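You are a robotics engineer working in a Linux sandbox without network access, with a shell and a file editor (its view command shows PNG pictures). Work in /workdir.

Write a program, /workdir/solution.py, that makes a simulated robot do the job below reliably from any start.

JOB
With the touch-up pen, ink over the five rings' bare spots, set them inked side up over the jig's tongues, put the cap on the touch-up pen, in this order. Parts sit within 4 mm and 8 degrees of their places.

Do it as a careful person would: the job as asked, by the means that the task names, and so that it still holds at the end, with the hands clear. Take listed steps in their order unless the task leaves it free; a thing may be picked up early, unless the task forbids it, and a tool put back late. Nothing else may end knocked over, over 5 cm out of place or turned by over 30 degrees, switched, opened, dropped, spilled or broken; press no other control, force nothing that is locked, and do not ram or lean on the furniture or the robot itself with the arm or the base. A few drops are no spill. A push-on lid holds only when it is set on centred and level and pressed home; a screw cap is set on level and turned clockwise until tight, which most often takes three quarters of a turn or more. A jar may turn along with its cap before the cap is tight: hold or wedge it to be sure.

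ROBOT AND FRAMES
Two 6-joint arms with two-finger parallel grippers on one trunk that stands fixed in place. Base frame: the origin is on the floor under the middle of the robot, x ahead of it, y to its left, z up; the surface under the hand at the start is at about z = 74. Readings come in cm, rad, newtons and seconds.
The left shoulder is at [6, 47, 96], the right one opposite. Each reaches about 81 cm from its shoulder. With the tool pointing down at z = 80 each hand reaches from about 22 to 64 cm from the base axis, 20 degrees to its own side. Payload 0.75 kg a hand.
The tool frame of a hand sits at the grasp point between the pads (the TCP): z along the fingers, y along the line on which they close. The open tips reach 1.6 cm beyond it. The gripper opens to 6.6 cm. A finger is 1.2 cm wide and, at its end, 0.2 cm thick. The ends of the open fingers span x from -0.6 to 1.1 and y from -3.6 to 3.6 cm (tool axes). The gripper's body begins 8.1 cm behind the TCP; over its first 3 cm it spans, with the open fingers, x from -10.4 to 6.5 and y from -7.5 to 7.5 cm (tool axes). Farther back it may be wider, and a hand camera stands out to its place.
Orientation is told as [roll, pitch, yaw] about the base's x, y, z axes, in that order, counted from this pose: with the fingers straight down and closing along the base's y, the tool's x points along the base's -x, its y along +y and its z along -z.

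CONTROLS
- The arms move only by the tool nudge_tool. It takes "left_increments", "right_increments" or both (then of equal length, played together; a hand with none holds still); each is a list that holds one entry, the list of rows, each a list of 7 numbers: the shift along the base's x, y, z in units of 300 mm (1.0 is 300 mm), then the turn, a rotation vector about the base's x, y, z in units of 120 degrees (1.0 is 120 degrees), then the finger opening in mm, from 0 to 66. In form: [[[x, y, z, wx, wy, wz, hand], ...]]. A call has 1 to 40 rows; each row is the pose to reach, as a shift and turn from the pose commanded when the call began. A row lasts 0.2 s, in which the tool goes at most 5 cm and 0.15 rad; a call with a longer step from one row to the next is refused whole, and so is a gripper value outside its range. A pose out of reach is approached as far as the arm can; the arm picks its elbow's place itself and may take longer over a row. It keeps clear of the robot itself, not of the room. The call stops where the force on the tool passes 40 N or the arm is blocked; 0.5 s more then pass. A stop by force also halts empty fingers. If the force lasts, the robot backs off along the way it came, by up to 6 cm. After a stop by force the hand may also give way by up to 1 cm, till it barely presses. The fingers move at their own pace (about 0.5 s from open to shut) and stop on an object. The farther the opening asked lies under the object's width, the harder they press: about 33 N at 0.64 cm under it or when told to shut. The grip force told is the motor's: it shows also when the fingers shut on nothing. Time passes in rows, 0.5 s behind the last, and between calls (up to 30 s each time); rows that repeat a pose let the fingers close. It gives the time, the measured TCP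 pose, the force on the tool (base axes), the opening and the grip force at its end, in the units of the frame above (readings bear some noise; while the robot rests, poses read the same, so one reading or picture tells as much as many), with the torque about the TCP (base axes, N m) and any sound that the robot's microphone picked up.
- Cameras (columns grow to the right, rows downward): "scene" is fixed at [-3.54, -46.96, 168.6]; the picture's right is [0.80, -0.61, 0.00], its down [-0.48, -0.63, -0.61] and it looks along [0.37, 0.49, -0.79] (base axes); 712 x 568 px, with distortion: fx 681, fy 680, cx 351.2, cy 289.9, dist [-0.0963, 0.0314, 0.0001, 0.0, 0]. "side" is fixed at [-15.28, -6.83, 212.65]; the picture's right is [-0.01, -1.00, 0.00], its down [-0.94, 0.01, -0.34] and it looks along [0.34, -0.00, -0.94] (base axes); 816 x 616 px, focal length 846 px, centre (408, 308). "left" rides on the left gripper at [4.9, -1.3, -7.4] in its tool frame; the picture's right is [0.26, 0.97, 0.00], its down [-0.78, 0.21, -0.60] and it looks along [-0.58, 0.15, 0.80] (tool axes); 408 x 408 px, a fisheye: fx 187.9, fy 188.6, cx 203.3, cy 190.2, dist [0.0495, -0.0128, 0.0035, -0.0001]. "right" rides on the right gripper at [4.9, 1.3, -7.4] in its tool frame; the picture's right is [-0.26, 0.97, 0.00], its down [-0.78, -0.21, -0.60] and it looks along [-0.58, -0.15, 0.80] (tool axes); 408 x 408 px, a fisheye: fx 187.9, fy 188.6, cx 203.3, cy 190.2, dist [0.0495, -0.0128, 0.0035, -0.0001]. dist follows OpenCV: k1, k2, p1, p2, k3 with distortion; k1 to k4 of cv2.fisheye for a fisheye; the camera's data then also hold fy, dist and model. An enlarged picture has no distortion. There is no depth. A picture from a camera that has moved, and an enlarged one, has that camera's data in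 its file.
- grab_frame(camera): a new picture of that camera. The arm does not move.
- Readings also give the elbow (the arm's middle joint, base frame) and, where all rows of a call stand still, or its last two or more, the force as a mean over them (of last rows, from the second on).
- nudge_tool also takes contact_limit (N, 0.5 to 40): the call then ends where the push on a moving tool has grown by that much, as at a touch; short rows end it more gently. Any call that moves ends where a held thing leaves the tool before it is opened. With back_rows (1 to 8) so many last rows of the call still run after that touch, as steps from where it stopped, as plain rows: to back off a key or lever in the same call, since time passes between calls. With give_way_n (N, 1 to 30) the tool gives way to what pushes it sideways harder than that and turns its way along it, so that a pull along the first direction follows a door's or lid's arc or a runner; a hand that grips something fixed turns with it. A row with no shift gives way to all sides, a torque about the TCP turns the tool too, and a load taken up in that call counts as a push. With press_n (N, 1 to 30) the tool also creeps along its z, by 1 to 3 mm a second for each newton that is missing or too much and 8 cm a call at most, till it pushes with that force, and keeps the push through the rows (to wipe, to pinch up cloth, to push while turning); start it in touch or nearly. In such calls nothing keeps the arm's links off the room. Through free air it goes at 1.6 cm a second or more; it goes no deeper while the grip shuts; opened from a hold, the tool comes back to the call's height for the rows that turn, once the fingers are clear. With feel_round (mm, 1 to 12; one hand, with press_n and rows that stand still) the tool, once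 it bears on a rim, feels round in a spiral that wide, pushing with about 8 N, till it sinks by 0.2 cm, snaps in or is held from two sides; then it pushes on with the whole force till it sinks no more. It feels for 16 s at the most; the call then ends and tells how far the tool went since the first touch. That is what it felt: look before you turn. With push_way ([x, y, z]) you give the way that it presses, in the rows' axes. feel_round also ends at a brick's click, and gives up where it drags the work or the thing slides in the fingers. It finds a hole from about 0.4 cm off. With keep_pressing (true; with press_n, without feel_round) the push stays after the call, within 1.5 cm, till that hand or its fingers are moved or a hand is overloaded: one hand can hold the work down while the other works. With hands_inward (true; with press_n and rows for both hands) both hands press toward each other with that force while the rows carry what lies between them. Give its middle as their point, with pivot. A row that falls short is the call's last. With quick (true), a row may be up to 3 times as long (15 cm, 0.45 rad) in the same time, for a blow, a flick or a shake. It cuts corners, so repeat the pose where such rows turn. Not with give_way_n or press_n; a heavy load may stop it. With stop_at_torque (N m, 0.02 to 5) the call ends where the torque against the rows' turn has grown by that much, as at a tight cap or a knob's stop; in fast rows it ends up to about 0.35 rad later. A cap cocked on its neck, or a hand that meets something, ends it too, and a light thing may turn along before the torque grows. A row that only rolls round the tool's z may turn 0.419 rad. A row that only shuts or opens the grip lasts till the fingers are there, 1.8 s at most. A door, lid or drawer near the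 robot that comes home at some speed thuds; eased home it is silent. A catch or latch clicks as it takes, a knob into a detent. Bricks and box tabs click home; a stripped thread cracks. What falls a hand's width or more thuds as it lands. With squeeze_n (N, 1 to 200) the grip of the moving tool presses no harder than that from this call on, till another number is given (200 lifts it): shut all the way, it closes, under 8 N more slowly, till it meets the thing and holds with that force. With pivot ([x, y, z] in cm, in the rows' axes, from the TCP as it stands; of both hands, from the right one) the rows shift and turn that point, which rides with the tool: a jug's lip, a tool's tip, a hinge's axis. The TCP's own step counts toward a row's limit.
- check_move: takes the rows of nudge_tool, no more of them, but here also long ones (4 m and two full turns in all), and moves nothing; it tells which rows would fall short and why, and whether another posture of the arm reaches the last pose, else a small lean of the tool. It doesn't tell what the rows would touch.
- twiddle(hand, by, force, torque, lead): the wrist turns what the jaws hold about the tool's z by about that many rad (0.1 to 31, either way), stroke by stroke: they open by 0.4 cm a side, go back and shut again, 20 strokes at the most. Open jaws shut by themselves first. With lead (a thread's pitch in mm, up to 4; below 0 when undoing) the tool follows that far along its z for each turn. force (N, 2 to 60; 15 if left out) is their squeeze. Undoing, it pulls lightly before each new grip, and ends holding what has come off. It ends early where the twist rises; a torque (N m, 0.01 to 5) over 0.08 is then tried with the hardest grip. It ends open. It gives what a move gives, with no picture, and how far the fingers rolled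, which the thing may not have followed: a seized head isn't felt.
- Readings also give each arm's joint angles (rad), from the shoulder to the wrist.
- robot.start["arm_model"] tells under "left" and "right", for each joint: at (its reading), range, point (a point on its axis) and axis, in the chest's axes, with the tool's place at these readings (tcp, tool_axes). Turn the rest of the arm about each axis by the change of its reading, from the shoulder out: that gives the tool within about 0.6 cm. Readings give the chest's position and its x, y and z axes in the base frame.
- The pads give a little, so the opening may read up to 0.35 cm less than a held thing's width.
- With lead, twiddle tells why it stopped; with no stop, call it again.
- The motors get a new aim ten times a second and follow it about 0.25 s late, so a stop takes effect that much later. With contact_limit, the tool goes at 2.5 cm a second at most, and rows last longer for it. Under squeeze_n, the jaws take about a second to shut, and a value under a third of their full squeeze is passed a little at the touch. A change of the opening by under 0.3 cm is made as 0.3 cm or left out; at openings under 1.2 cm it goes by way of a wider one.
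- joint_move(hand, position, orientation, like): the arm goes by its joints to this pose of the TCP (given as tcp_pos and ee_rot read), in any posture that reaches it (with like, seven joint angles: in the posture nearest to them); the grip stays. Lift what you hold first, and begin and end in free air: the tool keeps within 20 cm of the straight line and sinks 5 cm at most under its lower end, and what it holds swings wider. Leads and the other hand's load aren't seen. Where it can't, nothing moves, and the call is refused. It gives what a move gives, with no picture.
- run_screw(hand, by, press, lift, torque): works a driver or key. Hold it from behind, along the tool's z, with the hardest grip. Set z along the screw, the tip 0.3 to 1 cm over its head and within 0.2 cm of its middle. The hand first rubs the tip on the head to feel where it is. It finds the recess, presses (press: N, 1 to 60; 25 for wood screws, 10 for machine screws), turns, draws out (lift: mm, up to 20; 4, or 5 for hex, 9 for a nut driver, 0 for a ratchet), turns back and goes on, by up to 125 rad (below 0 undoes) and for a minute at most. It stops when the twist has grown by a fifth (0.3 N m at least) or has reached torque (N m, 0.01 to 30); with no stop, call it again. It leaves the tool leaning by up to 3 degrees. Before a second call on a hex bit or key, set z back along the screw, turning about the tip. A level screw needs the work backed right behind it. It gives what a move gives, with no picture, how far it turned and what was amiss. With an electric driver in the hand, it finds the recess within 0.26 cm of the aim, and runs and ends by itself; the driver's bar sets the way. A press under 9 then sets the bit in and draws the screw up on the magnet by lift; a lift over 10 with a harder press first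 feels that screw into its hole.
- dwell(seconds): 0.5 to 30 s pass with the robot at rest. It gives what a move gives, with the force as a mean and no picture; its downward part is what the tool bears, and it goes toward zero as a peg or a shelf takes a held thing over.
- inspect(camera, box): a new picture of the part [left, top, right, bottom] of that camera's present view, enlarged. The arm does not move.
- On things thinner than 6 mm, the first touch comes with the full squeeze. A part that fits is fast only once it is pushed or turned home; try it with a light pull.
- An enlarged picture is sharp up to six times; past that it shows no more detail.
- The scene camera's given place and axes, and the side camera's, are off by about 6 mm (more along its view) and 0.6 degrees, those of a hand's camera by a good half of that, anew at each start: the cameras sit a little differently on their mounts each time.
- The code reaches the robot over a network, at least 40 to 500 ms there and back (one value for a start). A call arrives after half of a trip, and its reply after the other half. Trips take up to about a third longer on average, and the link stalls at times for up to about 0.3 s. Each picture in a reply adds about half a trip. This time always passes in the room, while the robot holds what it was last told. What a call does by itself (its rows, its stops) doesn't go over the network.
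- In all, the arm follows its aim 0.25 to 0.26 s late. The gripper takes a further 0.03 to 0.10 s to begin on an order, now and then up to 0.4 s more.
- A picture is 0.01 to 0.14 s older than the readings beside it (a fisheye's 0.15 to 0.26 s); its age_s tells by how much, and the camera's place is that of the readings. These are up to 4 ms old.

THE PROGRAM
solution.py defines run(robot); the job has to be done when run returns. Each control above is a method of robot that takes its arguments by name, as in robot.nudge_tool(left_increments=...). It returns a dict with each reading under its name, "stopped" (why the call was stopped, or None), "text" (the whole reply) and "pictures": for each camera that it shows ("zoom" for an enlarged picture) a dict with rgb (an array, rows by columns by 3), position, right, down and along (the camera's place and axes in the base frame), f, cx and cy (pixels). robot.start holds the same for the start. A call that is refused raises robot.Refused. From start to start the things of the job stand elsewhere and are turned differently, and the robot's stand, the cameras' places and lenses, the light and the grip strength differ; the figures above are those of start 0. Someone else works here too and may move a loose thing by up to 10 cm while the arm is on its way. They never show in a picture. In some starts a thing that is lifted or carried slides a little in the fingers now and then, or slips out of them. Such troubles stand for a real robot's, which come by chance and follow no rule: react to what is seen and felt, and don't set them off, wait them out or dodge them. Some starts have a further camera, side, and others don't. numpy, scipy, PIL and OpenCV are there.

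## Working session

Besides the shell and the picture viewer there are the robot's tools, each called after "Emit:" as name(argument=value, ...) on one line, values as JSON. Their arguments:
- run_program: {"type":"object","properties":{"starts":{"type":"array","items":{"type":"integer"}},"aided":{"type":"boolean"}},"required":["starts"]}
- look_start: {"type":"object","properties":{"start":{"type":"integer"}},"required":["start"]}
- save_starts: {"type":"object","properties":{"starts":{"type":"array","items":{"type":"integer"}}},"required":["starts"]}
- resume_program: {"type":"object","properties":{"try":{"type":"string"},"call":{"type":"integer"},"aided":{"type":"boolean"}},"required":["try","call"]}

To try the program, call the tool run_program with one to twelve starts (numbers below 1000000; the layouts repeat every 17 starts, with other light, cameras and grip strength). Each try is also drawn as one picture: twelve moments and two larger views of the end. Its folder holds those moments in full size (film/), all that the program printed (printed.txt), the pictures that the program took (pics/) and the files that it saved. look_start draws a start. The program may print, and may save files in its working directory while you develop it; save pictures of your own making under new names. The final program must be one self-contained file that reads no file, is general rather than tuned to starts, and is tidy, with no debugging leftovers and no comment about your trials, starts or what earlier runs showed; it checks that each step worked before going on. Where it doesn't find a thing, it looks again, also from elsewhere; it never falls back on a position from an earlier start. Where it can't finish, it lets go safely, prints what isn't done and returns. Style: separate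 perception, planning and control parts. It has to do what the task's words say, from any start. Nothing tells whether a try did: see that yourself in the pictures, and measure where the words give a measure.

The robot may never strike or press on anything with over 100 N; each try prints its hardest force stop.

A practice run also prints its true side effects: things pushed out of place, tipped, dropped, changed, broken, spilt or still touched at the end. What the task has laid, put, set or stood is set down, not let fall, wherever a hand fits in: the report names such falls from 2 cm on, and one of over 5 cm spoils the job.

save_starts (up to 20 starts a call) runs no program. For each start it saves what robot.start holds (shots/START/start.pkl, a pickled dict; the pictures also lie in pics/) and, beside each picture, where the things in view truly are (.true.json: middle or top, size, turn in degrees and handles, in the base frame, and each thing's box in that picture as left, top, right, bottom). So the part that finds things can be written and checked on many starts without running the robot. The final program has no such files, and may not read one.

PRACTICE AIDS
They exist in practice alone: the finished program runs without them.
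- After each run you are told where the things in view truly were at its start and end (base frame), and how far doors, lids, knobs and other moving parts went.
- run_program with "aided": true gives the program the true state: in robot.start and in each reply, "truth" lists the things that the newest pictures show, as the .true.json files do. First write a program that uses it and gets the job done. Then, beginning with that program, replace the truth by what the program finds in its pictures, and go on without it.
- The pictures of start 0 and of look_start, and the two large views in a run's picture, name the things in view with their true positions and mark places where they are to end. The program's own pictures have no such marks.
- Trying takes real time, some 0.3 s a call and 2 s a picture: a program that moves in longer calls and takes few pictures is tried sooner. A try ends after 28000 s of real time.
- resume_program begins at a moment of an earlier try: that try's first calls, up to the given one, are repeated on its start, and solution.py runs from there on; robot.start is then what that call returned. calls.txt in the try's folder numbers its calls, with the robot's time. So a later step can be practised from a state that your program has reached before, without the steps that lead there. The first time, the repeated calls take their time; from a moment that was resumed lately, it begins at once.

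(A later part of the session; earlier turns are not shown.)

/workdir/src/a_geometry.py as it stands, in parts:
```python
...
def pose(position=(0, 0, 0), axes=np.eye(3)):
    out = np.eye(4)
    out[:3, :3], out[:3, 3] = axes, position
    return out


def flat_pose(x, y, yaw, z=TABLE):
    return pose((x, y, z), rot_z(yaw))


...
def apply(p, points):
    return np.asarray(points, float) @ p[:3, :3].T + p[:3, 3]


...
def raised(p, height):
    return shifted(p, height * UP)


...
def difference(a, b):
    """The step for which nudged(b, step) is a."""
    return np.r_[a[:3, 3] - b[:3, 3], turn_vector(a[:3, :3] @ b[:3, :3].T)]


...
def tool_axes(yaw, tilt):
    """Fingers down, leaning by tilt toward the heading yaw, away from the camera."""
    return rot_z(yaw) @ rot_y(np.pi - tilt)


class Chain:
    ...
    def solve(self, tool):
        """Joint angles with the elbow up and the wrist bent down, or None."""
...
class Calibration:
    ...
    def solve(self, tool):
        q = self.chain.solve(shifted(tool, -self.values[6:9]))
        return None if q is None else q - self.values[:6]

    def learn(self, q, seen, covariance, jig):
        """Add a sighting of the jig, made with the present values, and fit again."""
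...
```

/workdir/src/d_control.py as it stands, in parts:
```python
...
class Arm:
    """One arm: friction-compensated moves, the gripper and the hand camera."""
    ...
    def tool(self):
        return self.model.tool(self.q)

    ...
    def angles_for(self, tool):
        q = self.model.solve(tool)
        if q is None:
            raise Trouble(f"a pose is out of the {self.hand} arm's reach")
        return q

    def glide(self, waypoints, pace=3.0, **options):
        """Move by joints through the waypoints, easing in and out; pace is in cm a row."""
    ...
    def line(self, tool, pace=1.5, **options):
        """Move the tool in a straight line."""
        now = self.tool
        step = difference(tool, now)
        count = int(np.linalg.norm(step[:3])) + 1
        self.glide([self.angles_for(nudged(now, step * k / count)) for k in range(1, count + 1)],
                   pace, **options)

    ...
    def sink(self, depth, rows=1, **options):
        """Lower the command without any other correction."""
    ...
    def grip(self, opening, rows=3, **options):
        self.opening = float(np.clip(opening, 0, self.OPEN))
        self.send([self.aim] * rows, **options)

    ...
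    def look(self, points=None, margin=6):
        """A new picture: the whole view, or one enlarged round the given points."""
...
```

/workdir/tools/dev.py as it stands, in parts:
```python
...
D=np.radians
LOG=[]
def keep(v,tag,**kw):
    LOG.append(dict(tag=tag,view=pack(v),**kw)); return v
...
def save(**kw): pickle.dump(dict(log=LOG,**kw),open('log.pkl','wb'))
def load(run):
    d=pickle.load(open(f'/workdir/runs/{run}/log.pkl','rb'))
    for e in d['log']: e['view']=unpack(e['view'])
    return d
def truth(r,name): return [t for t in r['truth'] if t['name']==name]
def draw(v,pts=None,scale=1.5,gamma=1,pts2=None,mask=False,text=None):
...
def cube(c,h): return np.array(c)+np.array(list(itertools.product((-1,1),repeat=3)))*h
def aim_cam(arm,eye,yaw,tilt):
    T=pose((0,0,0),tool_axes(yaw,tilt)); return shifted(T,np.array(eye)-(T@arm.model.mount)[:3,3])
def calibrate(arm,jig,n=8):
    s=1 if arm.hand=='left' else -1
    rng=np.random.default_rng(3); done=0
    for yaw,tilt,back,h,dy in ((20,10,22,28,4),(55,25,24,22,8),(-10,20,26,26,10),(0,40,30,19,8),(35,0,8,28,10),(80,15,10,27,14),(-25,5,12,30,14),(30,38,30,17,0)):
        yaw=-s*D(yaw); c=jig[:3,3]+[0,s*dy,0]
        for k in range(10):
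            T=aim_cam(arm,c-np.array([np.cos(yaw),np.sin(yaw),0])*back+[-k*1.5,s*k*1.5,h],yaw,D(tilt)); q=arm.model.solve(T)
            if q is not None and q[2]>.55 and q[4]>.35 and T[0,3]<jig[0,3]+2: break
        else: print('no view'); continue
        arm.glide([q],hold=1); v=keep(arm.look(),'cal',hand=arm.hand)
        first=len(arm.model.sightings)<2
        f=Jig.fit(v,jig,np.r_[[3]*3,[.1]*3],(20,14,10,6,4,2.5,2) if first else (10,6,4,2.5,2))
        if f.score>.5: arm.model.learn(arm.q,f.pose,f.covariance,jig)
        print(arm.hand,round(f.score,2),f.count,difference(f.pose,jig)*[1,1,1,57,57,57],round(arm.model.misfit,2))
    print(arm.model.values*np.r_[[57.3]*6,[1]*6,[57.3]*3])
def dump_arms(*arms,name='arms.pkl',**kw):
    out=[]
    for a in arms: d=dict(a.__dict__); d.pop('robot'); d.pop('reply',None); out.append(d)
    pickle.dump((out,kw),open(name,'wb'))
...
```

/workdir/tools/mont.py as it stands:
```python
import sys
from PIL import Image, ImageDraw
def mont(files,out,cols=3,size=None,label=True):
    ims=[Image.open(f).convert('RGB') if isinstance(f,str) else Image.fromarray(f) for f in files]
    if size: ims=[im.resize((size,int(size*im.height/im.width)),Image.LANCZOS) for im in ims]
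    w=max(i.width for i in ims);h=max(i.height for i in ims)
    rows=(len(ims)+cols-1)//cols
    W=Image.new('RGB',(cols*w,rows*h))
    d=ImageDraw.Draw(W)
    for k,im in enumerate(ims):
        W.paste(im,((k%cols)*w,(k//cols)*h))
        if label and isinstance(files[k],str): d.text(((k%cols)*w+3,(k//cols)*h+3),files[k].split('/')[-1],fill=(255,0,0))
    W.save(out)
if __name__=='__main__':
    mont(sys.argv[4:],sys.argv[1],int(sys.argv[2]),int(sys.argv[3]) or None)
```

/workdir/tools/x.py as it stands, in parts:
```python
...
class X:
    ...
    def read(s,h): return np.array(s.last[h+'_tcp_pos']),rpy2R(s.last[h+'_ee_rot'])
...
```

View /tmp/m.png

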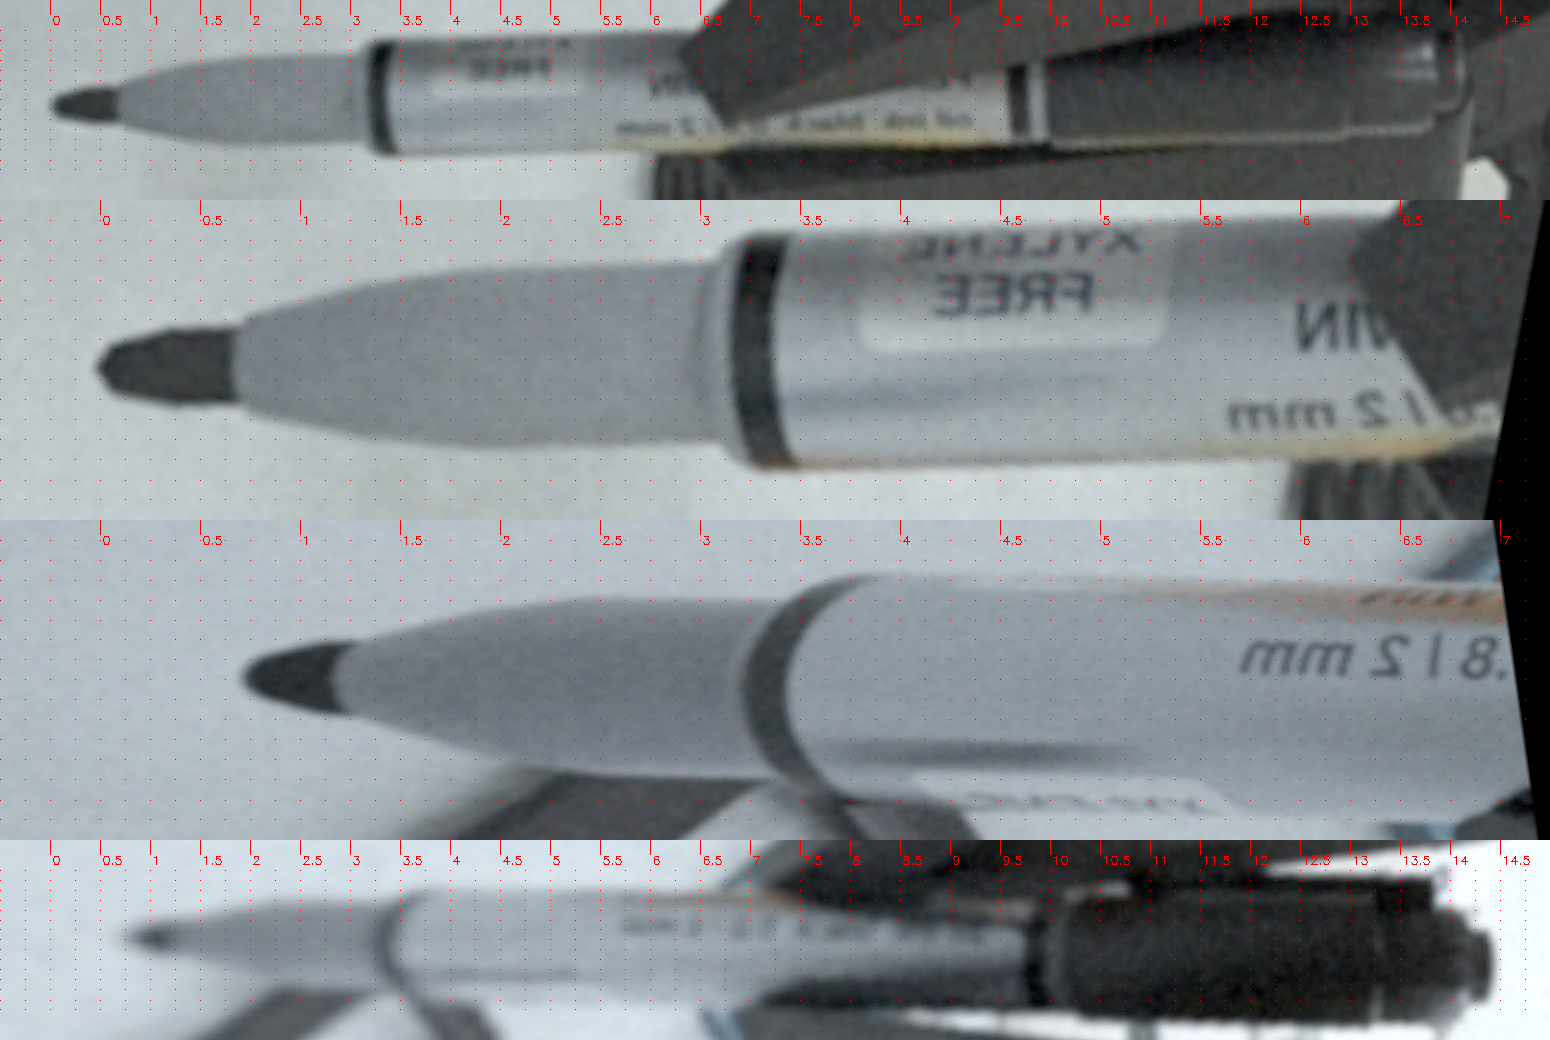

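```bash
cd /workdir && cat > /tmp/a.py <<'E'
import json,glob,numpy as np
for s in range(17):
    T=[]
    for f in glob.glob(f'shots/{s}/pics/*.true.json'): T+=json.load(open(f))['things']
    g=lambda n:[t for t in T if t['name']==n]
    J=np.array(g('drying jig')[0]['centre'][:2]); l=g('drying leaflet'); b=g('lot basket')
    o=f'{s} '
    if l:
        l=l[0]; a=np.radians(l['yaw']); u=np.array([np.cos(a),np.sin(a)]); n=np.array([-u[1],u[0]]); c=np.array(l['centre'][:2])-J-n*l['size'][1]/2
        o+=f"leaf foot {np.round(c+u*21,1)} {np.round(c-u*21,1)} {l['size']} "
    if b: o+=f"basket {np.round(np.array(b[0]['centre'][:2])-J,1)} {b[0]['size']} "
    o+=' rings behind '+str([np.round(np.array(t['centre'][:2])-J,1).tolist() for t in json.load(open(f'shots/{s}/pics/000_side.true.json'))['things'] if t['name']=='coated ring' and t['centre'][0]>J[0]-6])
    print(o)
E
python /tmp/a.py
python - <<'E'
s=open('/workdir/tools/dev.py').read()
a=s.index('def calibrate'); b=s.index('def dump_arms')
s=s[:a]+'''def calibrate(arm,jig):
    s=1 if arm.hand=='left' else -1
    for yaw,tilt,back,h,dy in ((20,10,16,28,4),(55,20,16,26,8),(-10,20,16,24,10),(10,35,14,20,6),(35,5,8,26,10),(85,12,8,25,12),(-30,10,10,28,14),(45,35,12,17,0),(20,15,10,18,12),(60,25,14,20,-4)):
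        yaw=-s*D(yaw); c=jig[:3,3]+[0,s*dy,0]
        for k in range(14):
            T=aim_cam(arm,c-np.array([np.cos(yaw),np.sin(yaw),0])*back+[-k*.5,s*k*1.5,h],yaw,D(tilt)); q=arm.model.solve(T)
            if q is not None and q[2]>.55 and q[4]>.35 and T[0,3]<jig[0,3]+2: break
        else: print('no view'); continue
        arm.glide([q],hold=1); v=keep(arm.look(),'cal',hand=arm.hand)
        first=len(arm.model.sightings)<3
        f=Jig.fit(v,jig,np.r_[[3]*3,[.1]*3] if first else np.r_[[.4]*3,[.015]*3],(20,14,10,6,4,2.5,2) if first else (8,4,2.5,2))
        if f.score>.7: arm.model.learn(arm.q,f.pose,f.covariance,jig)
        print(arm.hand,round(f.score,2),f.count,difference(f.pose,jig)*[1,1,1,57,57,57],round(arm.model.misfit,2))
    print(arm.model.values*np.r_[[57.3]*6,[1]*6,[57.3]*3])
'''+s[b:]
open('/workdir/tools/dev.py','w').write(s)
E
cat > tools/exp.py <<'E'
from dev import *
def run(robot):
    try: go(robot)
    finally: save(start=robot.start)
def go(robot):
    S=robot.start; L,R=Arm(robot,'left'),Arm(robot,'right')
    J=truth(S,'drying jig')[0]['centre']; jig=flat_pose(J[0],J[1],0)
    home={a:a.model.solve(pose([30,48*s,108],tool_axes(0,0))) for a,s in((L,1),(R,-1))}
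    rings=truth(S,'coated ring'); H=np.array(truth(S,'pen holder')[0]['centre'])
    R.glide([home[R]])
    def safe(a,q):
        T=a.model.tool(q); up=lambda P:a.model.solve(raised(P,max(0,99-P[2,3])))
        a.glide([v for v in (up(a.tool),up(T),q) if v is not None],hold=1)
    for a,s in ((L,1),(R,-1)):
        calibrate(a,jig); n=0
        for r in sorted(rings,key=lambda r:-s*r['centre'][1])[:2]:
            c=np.array(r['centre']); az=np.arctan2(c[1]-47*s,c[0]-6)
            if np.linalg.norm(c[:2]-H[:2])<17: continue
            for dyaw,tilt,back,h in ((0,0,0,19),(0,20,8,14)):
                y=az+D(dyaw); T=aim_cam(a,c-np.array([np.cos(y),np.sin(y),0])*back+[0,0,h],y,D(tilt)); q=a.model.solve(T)
                if q is None or q[2]<.5: continue
                if tilt==0: safe(a,q)
                else: a.glide([q],hold=1)
                v=keep(a.look(cube(c,[3,3,0]),0),'ring',hand=a.hand,truth=[t for t in a.last_truth if t['name']=='coated ring'])
        # blank place: fingers and touch
        best=None
        for x in np.arange(J[0]-19,J[0]-9,2):
            for y in np.arange(-25,26,2):
                p=np.array([x,s*(22+y),74]); d=min([np.linalg.norm(p[:2]-np.array(r['centre'][:2])) for r in rings]+[np.linalg.norm(p[:2]-H[:2])-9])
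                if 30<np.linalg.norm(p[:2]-[6,47*s])<55 and x>28 and (best is None or d>best[0]): best=d,p
        p=best[1]; az=np.arctan2(p[1]-47*s,p[0]-6)
        T=pose(p+[0,0,1.6],tool_axes(az,0)); safe(a,a.angles_for(raised(T,3))); a.line(raised(T,1.0))
        keep(a.look(apply(a.tool,[[x,y,z] for x in(-1,1) for y in(-3.8,3.8) for z in (1.6,0)])),'finger',hand=a.hand,values=a.model.values)
        for side in(-1,1): keep(a.look(apply(a.tool,[[x,side*3.4,z] for x in(-1,1) for z in (1.6,0)])),'finger1',hand=a.hand,values=a.model.values)
        a.grip(0,4); a.line(raised(T,.4),.5); o=[]
        for k in range(5): a.sink(.2,2); o.append('%.2f/%.0f'%(apply(a.tool,[[x,0,1.6] for x in(-.6,.6)])[:,2].min()-74,a.force[2]))
        print('touch',p,o); LOG[-1]['touch']=apply(a.tool,[[x,0,1.6] for x in(-.6,.6)])[:,2].min()-74
        a.line(raised(T,5)); a.grip(66)
        if a is L: safe(a,home[a])
    for yaw,tilt,back,h in ((20,0,8,28),(60,20,16,22),(-20,20,16,22)):
        yaw=D(yaw); q=R.model.solve(aim_cam(R,H-np.array([np.cos(yaw),np.sin(yaw),0])*back+[0,0,h],yaw,D(tilt)))
        if q is None or q[2]<.5 or R.model.tool(q)[0,3]<22: continue
        safe(R,q); keep(R.look(cube(H+[0,0,2],[4,6,5]),0),'holder',truth=R.last_truth)
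    dump_arms(L,R,jig=jig)
E
```

```text
0  rings behind []
1 leaf foot [15.7 -7.6] [13.5 34.4] [42.0, 19.3, 26.5]  rings behind []
2 leaf foot [ 13.  -25.5] [15.9 16.4] [42.0, 19.3, 26.5]  rings behind []
3 leaf foot [ 9.1 -7.4] [14.2 34.3] [42.0, 19.3, 26.5]  rings behind []
4  rings behind [[3.9, -26.6]]
5 leaf foot [ 11.9 -23. ] [19.2 18.4] [42.0, 19.3, 26.5] basket [ 26.2 -42. ] [24.0, 18.0, 7.0]  rings behind [[6.9, -27.9]]
6 leaf foot [ 12.6 -25.6] [ 7.5 16.1] [42.0, 19.3, 26.5]  rings behind []
7  rings behind [[-5.6, 30.0]]
8 leaf foot [ 17.4 -25.1] [ 6.5 15.5] [42.0, 19.3, 26.5]  rings behind [[0.3, -30.9]]
9  rings behind []
10 basket [ 26.2 -42. ] [24.0, 18.0, 7.0]  rings behind []
11 leaf foot [ 16.7 -23. ] [12.3 18.8] [42.0, 19.3, 26.5] basket [ 26.2 -42. ] [24.0, 18.0, 7.0]  rings behind [[5.0, -40.0]]
12 leaf foot [ 17.5 -14.2] [ 8.8 26.8] [42.0, 19.3, 26.5]  rings behind [[8.3, -25.4]]
13  rings behind []
14 leaf foot [  8.2 -14.5] [ 7.5 27.5] [42.0, 19.3, 26.5]  rings behind []
15 basket [ 26.3 -42. ] [24.0, 18.0, 7.0]  rings behind [[4.5, 25.5]]
16  rings behind []
```

Emit:
run_program(starts=[0,2,3,6,10,13,15], aided=true)

```text
start 0: the program ran to its end; ended at 163 s after 87 calls; force stops 0; side effects: none; picture: runs/015_start0/film.png
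truly, at the start (base frame, cm): touch-up pen middle [40.3, -33.3, 81.7], turned -101.0 degrees; drying jig middle [43.4, 4.0, 75.5], turned -90.0 degrees; coated ring middle [32.3, 22.8, 74.2], turned -115.0 degrees; coated ring middle [33.2, -17.9, 74.2], turned -4.0 degrees; coated ring middle [33.6, 5.6, 74.2], turned 152.0 degrees; coated ring middle [26.1, -3.3, 74.2], turned -51.0 degrees; coated ring middle [26.0, -19.6, 74.2], turned -13.0 degrees; pen holder middle [41.1, -30.1, 77.3], turned -101.0 degrees; pen cap middle [41.6, -27.2, 76.5], turned -101.0 degrees; ring bundle middle [39.6, -64.0, 76.1], turned -75.0 degrees
truly, at the end (base frame, cm): touch-up pen middle [40.3, -33.3, 81.7], turned -101.0 degrees; drying jig middle [43.4, 4.0, 75.5], turned -90.0 degrees; coated ring middle [32.3, 22.8, 74.2], turned -115.0 degrees; coated ring middle [33.2, -17.9, 74.2], turned -4.0 degrees; coated ring middle [33.6, 5.6, 74.2], turned 152.0 degrees; coated ring middle [26.1, -3.3, 74.2], turned -51.0 degrees; coated ring middle [26.0, -19.6, 74.2], turned -13.0 degrees; pen holder middle [41.1, -30.1, 77.3], turned -101.0 degrees; pen cap middle [41.6, -27.2, 76.5], turned -101.0 degrees; ring bundle middle [39.6, -64.0, 76.1], turned -75.0 degrees; raw slider middle [28.9, 74.5, 76.5], turned -90.0 degrees; raw rectangle ring middle [33.2, 74.5, 76.5], turned -90.0 degrees; raw d-ring middle [37.5, 74.5, 76.6], turned -90.0 degrees; lot basket middle [69.6, -38.0, 77.5], turned -86.0 degrees; raw rectangle ring middle [41.8, 74.5, 76.5], turned -90.0 degrees; casting holder middle [39.6, 74.5, 74.8], turned -90.0 degrees
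truly, parts that move: tray left inner wall turns from 90 (shut) to 0 (open) degrees: 0 at the start, 0 to 0 on the way, 0 at the end
left 0.99 189 [-0.2  -0.55 -0.29 -0.57 -0.05 -1.59] 0.04
left 0.98 183 [-0.   -0.11  0.07  0.12  0.03 -0.07] 0.09
left 0.94 248 [ 0.05  0.1  -0.19  0.05 -0.07  0.01] 0.23
left 0.93 266 [-0.04 -0.24  0.08 -0.11  0.04 -0.53] 0.39
left 0.99 135 [ 0.09 -0.08  0.12 -0.06  0.21  0.07] 0.31
left 0.86 248 [ 0.09  0.14  0.07  0.12 -0.1   0.21] 0.34
left 0.99 178 [ 0.01  0.03  0.07 -0.23 -0.12  0.1 ] 0.29
no view
left 1.0 139 [ 0.04  0.06  0.   -0.06  0.13  0.13] 0.34
left 0.98 192 [ 0.1   0.08  0.03  0.28 -0.04  0.09] 0.34
[-0.16  0.02 -0.32  0.54  0.8  -1.78  0.02  0.07  0.01  0.12 -0.12 -0.26 -0.06 -0.13 -0.01]
touch [28.4 13.  74. ] ['0.31/2', '0.06/4', '0.02/10', '0.02/16', '0.02/20']
right 0.96 196 [ 0.4  -1.28 -0.29 -2.24 -1.08  0.34] 0.12
right 0.95 173 [ 0.06 -0.05 -0.12 -0.18  0.03 -0.12] 0.14
right 0.93 242 [ 0.03  0.07  0.03 -0.11 -0.05 -0.08] 0.12
right 0.92 259 [ 0.04 -0.05 -0.13 -0.07  0.06 -0.22] 0.12
right 0.99 135 [ 0.03  0.06 -0.01  0.02 -0.01  0.11] 0.13
right 0.84 245 [ 0.1   0.07  0.12 -0.06 -0.08 -0.15] 0.21
right 1.0 179 [ 0.13 -0.14 -0.07  0.12  0.15 -0.15] 0.34
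right 0.98 194 [ 0.01  0.08 -0.06 -0.16 -0.22  0.28] 0.36
right 1.0 125 [ 0.06 -0.03 -0.02 -0.09  0.03 -0.02] 0.37
right 0.98 201 [-0.04  0.15  0.07 -0.12  0.01 -0.06] 0.43
[-0.53  0.08 -0.26  1.94 -1.34 -0.44 -0.43 -0.19  0.18 -0.16 -0.05  0.14 -0.18  0.01 -0.  ]
touch [32.4 -9.  74. ] ['0.19/6', '0.23/11', '0.19/15', '0.23/19', '0.23/25']

start 2: the program ran to its end; ended at 162 s after 90 calls; force stops 0; side effects: none; picture: runs/015_start2/film.png
truly, at the start (base frame, cm): touch-up pen middle [46.7, -18.8, 81.7], turned -72.0 degrees; drying jig middle [48.4, 14.0, 75.5], turned -90.0 degrees; coated ring middle [40.5, 16.0, 74.2], turned 164.0 degrees; coated ring middle [38.7, 2.5, 74.2], turned -115.0 degrees; coated ring middle [31.6, -15.1, 74.2], turned 29.0 degrees; coated ring middle [30.7, 24.1, 74.2], turned -61.0 degrees; coated ring middle [27.2, -4.2, 74.2], turned -124.0 degrees; pen cap middle [44.9, -12.8, 76.5], turned -72.0 degrees; pen holder middle [45.8, -15.6, 77.3], turned -72.0 degrees; drying leaflet middle [72.5, 8.8, 87.3], turned -94.0 degrees
truly, at the end (base frame, cm): touch-up pen middle [46.7, -18.8, 81.7], turned -72.0 degrees; drying jig middle [48.4, 14.0, 75.5], turned -90.0 degrees; coated ring middle [40.5, 16.0, 74.2], turned 164.0 degrees; coated ring middle [38.7, 2.5, 74.2], turned -115.0 degrees; coated ring middle [31.6, -15.1, 74.2], turned 29.0 degrees; coated ring middle [30.7, 24.1, 74.2], turned -61.0 degrees; coated ring middle [27.2, -4.2, 74.2], turned -124.0 degrees; pen cap middle [44.9, -12.8, 76.5], turned -72.0 degrees; pen holder middle [45.8, -15.6, 77.3], turned -72.0 degrees; drying leaflet middle [72.5, 8.8, 87.3], turned -94.0 degrees; lot basket middle [74.6,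 -28.0, 77.5], turned -86.0 degrees
truly, parts that move: tray left inner wall turns from 90 (shut) to 0 (open) degrees: 0 at the start, 0 to 0 on the way, 0 at the end; tray left front ear turns from 90 (shut) to 0 (open) degrees: 0 at the start, 0 to 0 on the way, 0 at the end; tray left wall top turns from 90 (shut) to 0 (open) degrees: 0 at the start, 0 to 0 on the way, 0 at the end; tray left outer wall turns from 90 (shut) to 0 (open) degrees: 0 at the start, 0 to 0 on the way, 0 at the end; tray left back ear turns from 90 (shut) to 0 (open) degrees: 0 at the start, 0 to 0 on the way, 0 at the end; tray front wall turns from 90 (shut) to 0 (open) degrees: 0 at the start, 0 to 0 on the way, 0 at the end
left 0.95 227 [-0.33  2.58 -1.12  5.61 -0.52 -3.81] 0.04
left 0.94 187 [ 0.5  -0.18  0.32 -0.14 -0.01 -0.23] 0.56
left 0.94 253 [ 0.25 -0.28  0.11  0.03 -0.78  0.01] 0.37
left 0.94 266 [ 0.01  0.19 -0.06  0.43 -0.24 -0.29] 0.56
left 0.99 130 [ 0.15 -0.06  0.08 -0.18 -0.06  0.02] 0.49
left 0.83 241 [-0.05  0.03 -0.02  0.25 -0.05 -0.  ] 0.38
left 0.99 177 [ 0.14  0.03 -0.06 -0.05 -0.01  0.  ] 0.28
left 0.98 191 [ 0.02  0.02 -0.03 -0.02  0.01  0.15] 0.27
left 1.0 122 [-0.01 -0.05 -0.02 -0.08 -0.07  0.03] 0.26
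left 0.97 195 [-0.08  0.   -0.04  0.22  0.33 -0.03] 0.34
[ 1.35  0.02  0.08 -4.3  -3.07 -1.49 -0.92  0.26  0.26 -0.27 -0.26  0.1   0.2   0.06  0.01]
touch [37.4 47.  74. ] ['0.25/4', '0.19/16', '0.19/23', '0.19/26', '0.19/33']
right 0.95 173 [ 0.82 -0.9   0.08 -2.15 -3.05 -0.53] 0.11
right 0.96 183 [-0.28 -0.34 -0.48 -0.89  0.31 -0.3 ] 0.33
right 0.98 236 [-0.11 -0.11 -0.04 -0.02 -0.2  -0.4 ] 0.38
right 0.96 267 [ 0.04  0.11 -0.02  0.3  -0.19 -0.16] 0.44
right 1.0 124 [-0.   -0.04  0.19 -0.22  0.11  0.15] 0.48
right 0.9 259 [ 0.15  0.1   0.15 -0.04  0.41  0.08] 0.42
right 1.0 139 [ 0.1  -0.02  0.09  0.05 -0.03 -0.24] 0.51
right 0.99 188 [ 0.04 -0.09 -0.24 -0.22 -0.22  0.26] 0.57
right 1.0 115 [-0.06 -0.12 -0.07 -0.14  0.09 -0.02] 0.61
right 0.94 231 [-0.09 -0.   -0.13 -0.33 -0.13  0.12] 0.62
[-0.99 -0.05  0.04  3.94 -1.35 -1.24 -0.16 -0.62  0.28 -0.54 -0.22  0.33  0.38  0.39 -0.01]
touch [ 37.4 -47.   74. ] ['0.43/1', '0.27/6', '0.27/14', '0.30/19', '0.23/26']

start 3: the program ran to its end; ended at 158 s after 88 calls; force stops 0; side effects: none; picture: runs/015_start3/film.png
truly, at the start (base frame, cm): touch-up pen middle [47.0, -24.5, 81.7], turned -71.0 degrees; drying jig middle [58.4, 9.0, 75.5], turned -90.0 degrees; coated ring middle [37.8, 25.2, 74.2], turned -122.0 degrees; coated ring middle [42.5, 38.6, 74.2], turned -178.0 degrees; coated ring middle [40.8, 8.9, 74.2], turned 122.0 degrees; coated ring middle [46.3, 19.4, 74.2], turned -150.0 degrees; coated ring middle [37.3, -11.0, 74.2], turned 162.0 degrees; pen cap middle [45.1, -18.6, 76.5], turned -71.0 degrees; pen holder middle [46.1, -21.3, 77.3], turned -71.0 degrees; drying leaflet middle [79.6, 21.3, 87.3], turned -97.0 degrees
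truly, at the end (base frame, cm): touch-up pen middle [47.0, -24.5, 81.7], turned -71.0 degrees; drying jig middle [58.4, 9.0, 75.5], turned -90.0 degrees; coated ring middle [37.8, 25.2, 74.2], turned -122.0 degrees; coated ring middle [42.5, 38.6, 74.2], turned -178.0 degrees; coated ring middle [40.8, 8.9, 74.2], turned 122.0 degrees; coated ring middle [46.3, 19.4, 74.2], turned -150.0 degrees; coated ring middle [37.3, -11.0, 74.2], turned 162.0 degrees; pen cap middle [45.1, -18.6, 76.5], turned -71.0 degrees; pen holder middle [46.1, -21.3, 77.3], turned -71.0 degrees
truly, parts that move: tray left inner wall turns from 90 (shut) to 0 (open) degrees: 0 at the start, 0 to 0 on the way, 0 at the end; tray left outer wall turns from 90 (shut) to 0 (open) degrees: 0 at the start, 0 to 0 on the way, 0 at the end; tray left back ear turns from 90 (shut) to 0 (open) degrees: 0 at the start, 0 to 0 on the way, 0 at the end; tray front wall turns from 90 (shut) to 0 (open) degrees: 0 at the start, 0 to 0 on the way, 0 at the end
left 0.97 195 [-1.05 -0.25 -0.27 -1.02  1.19  0.37] 0.07
left 0.97 181 [ 0.14  0.26 -0.01  0.06  0.16 -0.1 ] 0.1
left 0.95 248 [ 0.2   0.1  -0.24  0.33 -0.1   0.28] 0.38
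left 0.94 264 [ 0.05 -0.07  0.04 -0.01 -0.1   0.04] 0.26
left 1.0 132 [ 0.07  0.07  0.08 -0.2   0.32  0.04] 0.28
left 0.87 251 [ 0.1   0.12 -0.01  0.24  0.15  0.2 ] 0.35
left 0.99 178 [ 0.15  0.08  0.01 -0.24 -0.08  0.06] 0.41
left 0.98 179 [0.04 0.02 0.03 0.   0.15 0.04] 0.38
left 0.99 103 [ 0.    0.02 -0.02  0.07 -0.03 -0.06] 0.36
left 0.96 197 [-0.12 -0.03 -0.08  0.2   0.28 -0.14] 0.42
[-0.46  0.05 -0.02  1.58 -0.62 -0.24 -0.26 -0.03  0.04 -0.45  0.1  -0.1  -0.06 -0.15 -0.  ]
touch [47.4 47.  74. ] ['0.37/1', '0.16/1', '-0.01/4', '-0.01/10', '-0.05/15']
right 0.98 146 [-1.37 -0.78 -0.54  1.01  3.18  0.09] 0.22
right 0.98 182 [ 0.09  0.07  0.1  -0.02  0.23 -0.03] 0.09
right 0.94 228 [ 0.21  0.07  0.01  0.08  0.23 -0.22] 0.2
right 0.95 263 [-0.09  0.11 -0.13  0.03  0.05  0.28] 0.36
right 0.93 56 [-0.03 -0.08  0.03  0.   -0.   -0.03] 0.28
right 0.86 250 [-0.01  0.08  0.08  0.2   0.17  0.04] 0.3
right 1.0 121 [ 0.04  0.08  0.07  0.2   0.08 -0.2 ] 0.37
right 0.98 193 [ 0.18  0.01  0.14  0.03 -0.12 -0.08] 0.37
right 1.0 92 [ 0.12  0.03  0.04 -0.1   0.02 -0.1 ] 0.33
right 0.95 222 [-0.04  0.    0.03 -0.16 -0.17  0.1 ] 0.35
[ 0.69  0.46 -0.49 -2.76 -1.7   0.37 -0.73  0.42 -0.04 -0.07  0.08 -0.19 -0.02 -0.26 -0.  ]
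touch [ 39.4 -47.   74. ] ['0.33/2', '0.23/1', '-0.01/2', '-0.15/6', '-0.22/12']

start 6: the program ran to its end; ended at 171 s after 92 calls; force stops 0; side effects: none; picture: runs/015_start6/film.png
truly, at the start (base frame, cm): touch-up pen middle [49.0, -27.0, 81.7], turned -65.0 degrees; drying jig middle [48.4, 9.0, 75.5], turned -90.0 degrees; coated ring middle [33.0, 25.5, 74.2], turned 45.0 degrees; coated ring middle [25.9, 10.5, 74.2], turned -120.0 degrees; coated ring middle [39.2, 0.5, 74.2], turned -66.0 degrees; coated ring middle [28.9, -3.6, 74.2], turned -173.0 degrees; coated ring middle [38.7, 13.4, 74.2], turned 107.0 degrees; pen cap middle [46.5, -21.4, 76.5], turned -65.0 degrees; pen holder middle [47.7, -24.0, 77.3], turned -65.0 degrees; drying leaflet middle [68.0, 5.4, 87.3], turned -83.0 degrees
truly, at the end (base frame, cm): touch-up pen middle [49.0, -27.0, 81.7], turned -65.0 degrees; drying jig middle [48.4, 9.0, 75.5], turned -90.0 degrees; coated ring middle [33.0, 25.5, 74.2], turned 45.0 degrees; coated ring middle [25.9, 10.5, 74.2], turned -120.0 degrees; coated ring middle [39.2, 0.5, 74.2], turned -66.0 degrees; coated ring middle [28.9, -3.6, 74.2], turned -173.0 degrees; coated ring middle [38.7, 13.4, 74.2], turned 107.0 degrees; pen cap middle [46.5, -21.4, 76.5], turned -65.0 degrees; pen holder middle [47.7, -24.0, 77.3], turned -65.0 degrees; lot basket middle [74.6, -33.0, 77.5], turned -86.0 degrees; drying leaflet middle [68.0, 5.4, 87.3], turned -83.0 degrees; ring bundle middle [44.6, -59.0, 76.1], turned -75.0 degrees
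truly, parts that move: tray left inner wall turns from 90 (shut) to 0 (open) degrees: 0 at the start, 0 to 0 on the way, 0 at the end
left 1.0 202 [-0.4   0.34  0.12  0.89 -0.07 -1.3 ] 0.02
left 0.97 189 [ 0.19  0.14  0.1  -0.08  0.19  0.02] 0.16
left 0.96 250 [-0.02  0.05 -0.08 -0.01  0.09  0.19] 0.23
left 0.95 268 [-0.    0.09 -0.01  0.11  0.1   0.02] 0.19
left 1.0 141 [ 0.1  -0.18  0.05 -0.04  0.15  0.05] 0.25
left 0.89 260 [-0.02  0.1  -0.04  0.01 -0.08 -0.03] 0.24
left 0.99 177 [-0.01  0.06 -0.02 -0.13  0.05 -0.09] 0.25
left 0.96 207 [ 0.08 -0.02  0.11  0.02 -0.22  0.11] 0.29
left 1.0 154 [-0.1   0.1  -0.04  0.02  0.05 -0.12] 0.27
left 0.94 206 [-0.09 -0.12  0.04 -0.03  0.13 -0.14] 0.36
[-0.3   0.23 -0.07  0.04 -0.53 -1.8  -0.01  0.1   0.12 -0.04 -0.02  0.32  0.08 -0.18 -0.02]
touch [37.4 47.  74. ] ['0.29/1', '0.13/1', '0.04/6', '0.01/14', '0.01/23']
right 0.92 184 [ 0.71  0.17 -0.49 -1.39 -1.57  2.13] 0.08
right 0.94 175 [-0.16  0.03 -0.25 -0.71 -0.67  0.11] 0.21
right 0.93 242 [-0.06 -0.06 -0.11  0.12 -0.13 -0.21] 0.3
right 0.92 259 [ 0.04  0.19  0.09  0.08 -0.23  0.31] 0.39
right 0.93 127 [ 0.11 -0.    0.12  0.1  -0.02 -0.03] 0.46
right 0.86 251 [ 0.   -0.11  0.01 -0.5  -0.01 -0.13] 0.45
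right 0.98 163 [ 0.08 -0.    0.06  0.24 -0.12 -0.08] 0.46
right 0.99 195 [ 0.13  0.08  0.05  0.02 -0.37  0.02] 0.38
right 0.98 124 [-0.08  0.03  0.04  0.1  -0.12  0.18] 0.34
right 0.99 203 [ 0.01  0.01 -0.07 -0.24 -0.09 -0.03] 0.35
[-0.63  0.05 -0.23  2.66  0.4   1.49  0.25 -0.43  0.31  0.22 -0.03 -0.37  0.03 -0.33  0.02]
touch [ 37.4 -47.   74. ] ['0.44/1', '0.35/9', '0.38/20', '0.35/24', '0.35/28']

start 10: the program ran to its end; ended at 177 s after 90 calls; force stops 0; side effects: none; picture: runs/015_start10/film.png
truly, at the start (base frame, cm): touch-up pen middle [42.2, -25.1, 81.7], turned -81.0 degrees; drying jig middle [48.4, 14.0, 75.5], turned -90.0 degrees; coated ring middle [34.1, 3.7, 74.2], turned 169.0 degrees; coated ring middle [38.0, 38.8, 74.2], turned 90.0 degrees; coated ring middle [30.3, -9.1, 74.2], turned 121.0 degrees; coated ring middle [39.6, -5.5, 74.2], turned 42.0 degrees; coated ring middle [29.7, 21.6, 74.2], turned 126.0 degrees; pen cap middle [41.3, -19.0, 76.5], turned -81.0 degrees; pen holder middle [41.8, -21.9, 77.3], turned -81.0 degrees; ring bundle middle [44.6, -54.0, 76.1], turned -75.0 degrees; lot basket middle [74.6, -28.0, 77.5], turned -86.0 degrees
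truly, at the end (base frame, cm): touch-up pen middle [42.2, -25.1, 81.7], turned -81.0 degrees; drying jig middle [48.4, 14.0, 75.5], turned -90.0 degrees; coated ring middle [34.1, 3.7, 74.2], turned 169.0 degrees; coated ring middle [38.0, 38.8, 74.2], turned 90.0 degrees; coated ring middle [30.3, -9.1, 74.2], turned 121.0 degrees; coated ring middle [39.6, -5.5, 74.2], turned 42.0 degrees; coated ring middle [29.7, 21.6, 74.2], turned 126.0 degrees; pen cap middle [41.3, -19.0, 76.5], turned -81.0 degrees; pen holder middle [41.8, -21.9, 77.3], turned -81.0 degrees; ring bundle middle [44.6, -54.0, 76.1], turned -75.0 degrees; lot basket middle [74.6, -28.0, 77.5], turned -86.0 degrees
truly, parts that move: tray left inner wall turns from 90 (shut) to 0 (open) degrees: 0 at the start, 0 to 0 on the way, 0 at the end; tray left front ear turns from 90 (shut) to 0 (open) degrees: 0 at the start, 0 to 0 on the way, 0 at the end; tray left wall top turns from 90 (shut) to 0 (open) degrees: 0 at the start, 0 to 0 on the way, 0 at the end; tray left outer wall turns from 90 (shut) to 0 (open) degrees: 0 at the start, 0 to 0 on the way, 0 at the end; tray left back ear turns from 90 (shut) to 0 (open) degrees: 0 at the start, 0 to 0 on the way, 0 at the end; tray front wall turns from 90 (shut) to 0 (open) degrees: 0 at the start, 0 to 0 on the way, 0 at the end
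left 0.96 201 [-0.31  0.12 -0.16  0.84 -0.83 -1.53] 0.03
left 0.92 178 [-0.01  0.47 -0.29  0.71 -0.03 -0.07] 0.14
left 0.9 237 [-0.01  0.16 -0.11  0.01 -0.05  0.16] 0.33
left 0.93 261 [ 0.   -0.11  0.    0.07  0.05  0.13] 0.26
left 0.9 128 [ 0.   -0.06  0.07 -0.04  0.14 -0.07] 0.22
left 0.83 242 [ 0.09  0.01 -0.    0.23  0.11 -0.08] 0.24
left 0.9 160 [ 0.05  0.05  0.01 -0.17 -0.05 -0.04] 0.29
left 0.91 148 [-0.05 -0.04 -0.13  0.06 -0.26 -0.11] 0.31
left 1.0 130 [ 0.01 -0.06  0.07 -0.14  0.03 -0.07] 0.25
left 0.93 208 [-0.15 -0.13 -0.01  0.17  0.41 -0.25] 0.32
[ 0.62  0.15  0.15 -1.45  0.1  -0.5   0.15 -0.1   0.66 -0.22  0.12  0.31 -0.05 -0.39 -0.01]
touch [37.4 15.  74. ] ['0.51/8', '0.51/12', '0.46/17', '0.46/20', '0.46/23']
right 0.98 176 [ 0.02 -0.38 -0.48 -0.92 -0.26  2.41] 0.06
right 0.98 179 [ 0.27  0.43  0.15  0.08  0.05 -0.33] 0.19
right 0.95 244 [ 0.05 -0.15  0.02  0.15  0.09 -0.03] 0.17
right 0.95 267 [-0.07  0.02 -0.02  0.06  0.06  0.16] 0.22
right 1.0 105 [ 0.02  0.07  0.05  0.06 -0.02  0.04] 0.22
right 0.91 264 [ 0.01  0.02 -0.02 -0.11  0.05 -0.03] 0.2
right 1.0 154 [ 0.05 -0.04  0.1   0.06  0.14 -0.24] 0.24
right 0.98 233 [ 0.15  0.07  0.02  0.03 -0.18 -0.02] 0.31
right 1.0 180 [-0.01  0.13  0.15  0.17 -0.02  0.06] 0.27
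right 0.98 211 [-0.06  0.09 -0.01 -0.08 -0.01  0.01] 0.25
[ 0.    0.12 -0.12 -0.21 -0.42  2.42 -0.11  0.04  0.22  0.47  0.41 -0.19 -0.25 -0.02  0.01]
touch [ 37.4 -47.   74. ] ['0.18/4', '0.18/10', '0.18/18', '0.18/24', '0.18/33']

start 13: the program ran to its end; ended at 162 s after 84 calls; force stops 0; side effects: none; picture: runs/015_start13/film.png
truly, at the start (base frame, cm): touch-up pen middle [49.4, -8.2, 81.7], turned -73.0 degrees; drying jig middle [53.4, 24.0, 75.5], turned -90.0 degrees; coated ring middle [44.0, 36.9, 74.2], turned 70.0 degrees; coated ring middle [42.5, 8.8, 74.2], turned -10.0 degrees; coated ring middle [45.6, 16.4, 74.2], turned -68.0 degrees; coated ring middle [33.1, 15.0, 74.2], turned 106.0 degrees; coated ring middle [33.9, 1.4, 74.2], turned -49.0 degrees; pen holder middle [48.6, -5.0, 77.3], turned -73.0 degrees; pen cap middle [47.7, -2.2, 76.5], turned -73.0 degrees; ring bundle middle [49.6, -44.0, 76.1], turned -75.0 degrees
truly, at the end (base frame, cm): touch-up pen middle [49.4, -8.2, 81.7], turned -73.0 degrees; drying jig middle [53.4, 24.0, 75.5], turned -90.0 degrees; coated ring middle [44.0, 36.9, 74.2], turned 70.0 degrees; coated ring middle [42.5, 8.8, 74.2], turned -10.0 degrees; coated ring middle [45.6, 16.4, 74.2], turned -68.0 degrees; coated ring middle [33.1, 15.0, 74.2], turned 106.0 degrees; coated ring middle [33.9, 1.4, 74.2], turned -49.0 degrees; pen cap middle [47.7, -2.2, 76.5], turned -73.0 degrees; pen holder middle [48.6, -5.0, 77.3], turned -73.0 degrees
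truly, parts that move: tray left front ear turns from 90 (shut) to 0 (open) degrees: 0 at the start, 0 to 0 on the way, 0 at the end; tray left inner wall turns from 90 (shut) to 0 (open) degrees: 0 at the start, 0 to 0 on the way, 0 at the end; tray left outer wall turns from 90 (shut) to 0 (open) degrees: 0 at the start, 0 to 0 on the way, 0 at the end; tray front wall turns from 90 (shut) to 0 (open) degrees: 0 at the start, 0 to 0 on the way, 0 at the end; tray right front ear turns from 90 (shut) to 0 (open) degrees: 0 at the start, 0 to 0 on the way, 0 at the end; tray right outer wall turns from 90 (shut) to 0 (open) degrees: 0 at the start, 0 to 0 on the way, 0 at the end
left 0.94 187 [ 0.13  0.88 -0.31  2.08 -0.64 -0.36] 0.13
left 0.94 179 [ 0.32  0.18 -0.07  0.12 -0.05  0.17] 0.09
left 0.92 239 [ 0.22  0.13  0.05  0.13 -0.52  0.11] 0.38
left 0.9 126 [-0.04 -0.08 -0.03 -0.3  -0.22 -0.13] 0.31
left 0.96 128 [ 0.08 -0.07 -0.   -0.04  0.19  0.02] 0.37
left 0.83 242 [-0.01 -0.11 -0.1   0.47  0.3   0.02] 0.4
left 0.92 164 [-0.03 -0.02 -0.02  0.02 -0.01  0.09] 0.35
left 0.98 186 [-0.03  0.08 -0.1   0.19  0.27  0.05] 0.35
left 1.0 124 [ 0.06 -0.05  0.07 -0.   -0.01  0.02] 0.36
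left 0.97 195 [-0.02 -0.08  0.03  0.23  0.28 -0.05] 0.4
[ 0.61 -0.13  0.14 -2.13  0.1   0.86  0.09  0.03  0.06 -0.02 -0.09 -0.02  0.1  -0.25  0.01]
touch [36.4 47.  74. ] ['0.26/2', '0.04/2', '0.04/10', '0.05/19', '-0.02/25']
right 0.87 65 [-2.26 -0.65 -1.23 -1.34  1.26  4.16] 0.14
right 0.89 142 [ 0.38 -0.08  0.27  0.46 -0.09  0.18] 0.09
right 0.82 135 [ 0.09  0.11  0.03  0.15 -0.39 -0.16] 0.22
right 0.88 241 [ 0.13 -0.14 -0.05 -0.13 -0.06  0.02] 0.19
right 0.89 25 [ 0.12 -0.08 -0.06  0.11  0.13  0.13] 0.26
right 0.84 244 [ 0.09  0.04  0.08 -0.26  0.09 -0.01] 0.29
right 0.93 62 [ 0.14 -0.09  0.06  0.1  -0.02 -0.13] 0.36
right 0.99 141 [-0.04  0.02 -0.03 -0.07  0.11  0.07] 0.31
right 0.91 32 [ 0.08  0.02 -0.03 -0.02  0.18  0.01] 0.31
right 0.92 184 [ 0.01  0.02  0.05 -0.2  -0.13 -0.07] 0.31
[ 0.24 -0.09  0.16 -0.95 -1.45  4.4  -0.39  0.14  0.12 -0.2   0.36 -0.05 -0.09 -0.18  0.01]
touch [ 36.4 -47.   74. ] ['0.12/5', '0.12/10', '0.12/17', '0.09/26', '0.09/35']

start 15: the program ran to its end; ended at 159 s after 85 calls; force stops 0; side effects: none; picture: runs/015_start15/film.png
truly, at the start (base frame, cm): touch-up pen middle [37.7, -33.6, 81.7], turned -90.0 degrees; drying jig middle [53.3, -1.0, 75.5], turned -90.0 degrees; coated ring middle [39.9, 5.7, 74.2], turned 176.0 degrees; coated ring middle [32.0, 1.2, 74.2], turned -149.0 degrees; coated ring middle [57.8, 24.5, 74.2], turned -65.0 degrees; coated ring middle [44.0, -4.6, 74.2], turned -92.0 degrees; coated ring middle [42.1, -17.2, 74.2], turned -169.0 degrees; pen holder middle [37.8, -30.3, 77.3], turned -90.0 degrees; pen cap middle [37.8, -27.5, 76.5], turned -90.0 degrees; ring bundle middle [49.6, -69.0, 76.1], turned -75.0 degrees; lot basket middle [79.6, -43.0, 77.5],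 turned -86.0 degrees
truly, at the end (base frame, cm): touch-up pen middle [37.7, -33.6, 81.7], turned -90.0 degrees; drying jig middle [53.3, -1.0, 75.5], turned -90.0 degrees; coated ring middle [39.9, 5.7, 74.2], turned 176.0 degrees; coated ring middle [32.0, 1.2, 74.2], turned -149.0 degrees; coated ring middle [57.8, 24.5, 74.2], turned -65.0 degrees; coated ring middle [44.0, -4.6, 74.2], turned -92.0 degrees; coated ring middle [42.1, -17.2, 74.2], turned -169.0 degrees; pen cap middle [37.8, -27.5, 76.5], turned -90.0 degrees; pen holder middle [37.8, -30.3, 77.3], turned -90.0 degrees; casting holder middle [49.6, 69.5, 74.8], turned -90.0 degrees
left 0.98 191 [ 1.38  0.18  0.29  0.28 -2.6   1.85] 0.07
left 0.96 191 [-0.08 -0.06 -0.26  0.35  0.21  0.04] 0.12
left 0.96 250 [ 0.06  0.28 -0.08  0.21 -0.66 -0.03] 0.34
left 0.95 270 [-0.1  -0.04  0.06 -0.04 -0.27 -0.21] 0.3
left 0.99 143 [ 0.04 -0.07  0.    0.11  0.34  0.1 ] 0.36
left 0.84 244 [ 0.17 -0.1   0.06  0.28  0.12  0.05] 0.3
left 1.0 175 [ 0.17 -0.   -0.03 -0.02 -0.22  0.02] 0.36
left 0.96 193 [-0.01 -0.03 -0.03  0.04 -0.01 -0.05] 0.33
left 0.99 128 [ 0.04  0.05  0.02 -0.02 -0.07  0.05] 0.35
left 0.96 201 [ 0.05  0.04 -0.06  0.15  0.14  0.03] 0.37
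[ 0.54  0.18 -0.53 -2.63  1.32  2.69  0.31  0.34  0.07  0.01 -0.08 -0.14 -0.12  0.25  0.03]
touch [36.3 47.  74. ] ['0.32/2', '0.20/6', '0.14/14', '0.14/22', '0.12/31']
right 0.98 188 [-0.62  0.2   0.54  2.58  1.09 -4.54] 0.16
right 0.97 178 [-0.27 -0.47 -0.25 -0.26  0.2  -0.02] 0.2
right 0.95 246 [-0.01  0.11  0.01  0.01 -0.05 -0.28] 0.2
right 0.95 267 [ 0.06 -0.04 -0.11 -0.09  0.01  0.03] 0.16
right 0.99 138 [-0.03  0.06  0.09  0.02  0.22  0.18] 0.28
right 0.9 260 [ 0.11  0.02  0.15  0.2   0.19 -0.01] 0.28
right 1.0 179 [-0.1   0.02  0.07  0.24  0.14 -0.07] 0.25
right 1.0 186 [-0.05  0.03 -0.06  0.02 -0.08  0.06] 0.28
right 1.0 115 [-0.01  0.01 -0.05 -0.08  0.16  0.09] 0.3
right 0.96 211 [ 0.05  0.03  0.   -0.1  -0.05  0.02] 0.3
[ 0.28  0.48 -0.37 -1.27  0.11 -4.49 -0.12 -0.02  0.1  -0.76 -0.25  0.38  0.41  0.08 -0.03]
touch [34.3 -9.  74. ] ['0.36/1', '-0.02/1', '-0.11/1', '-0.11/8', '-0.11/13']
```

```bash
cd /workdir && cat > /tmp/a.py <<'E'
import sys; sys.path.insert(0,'/workdir/tools')
from dev import *
from mont import mont
ims=[]
for s in (2,10):
    L=load(f'015_start{s}')['log']
    for k,e in enumerate(L):
        if e['tag'].startswith('finger'):
            v=e['view']; P=apply(v.tool,[[x,y,1.6] for x in(-.6,.6) for y in(-3.3,3.3)])
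            ims.append(draw(v,P,scale=1,gamma=.6,text=f"{s} {e['hand']} {v.opening} {v.focal[0]:.0f}"))
mont(ims[:9],'/tmp/m.png',3)
E
python /tmp/a.py
```

```text
(no output)
```

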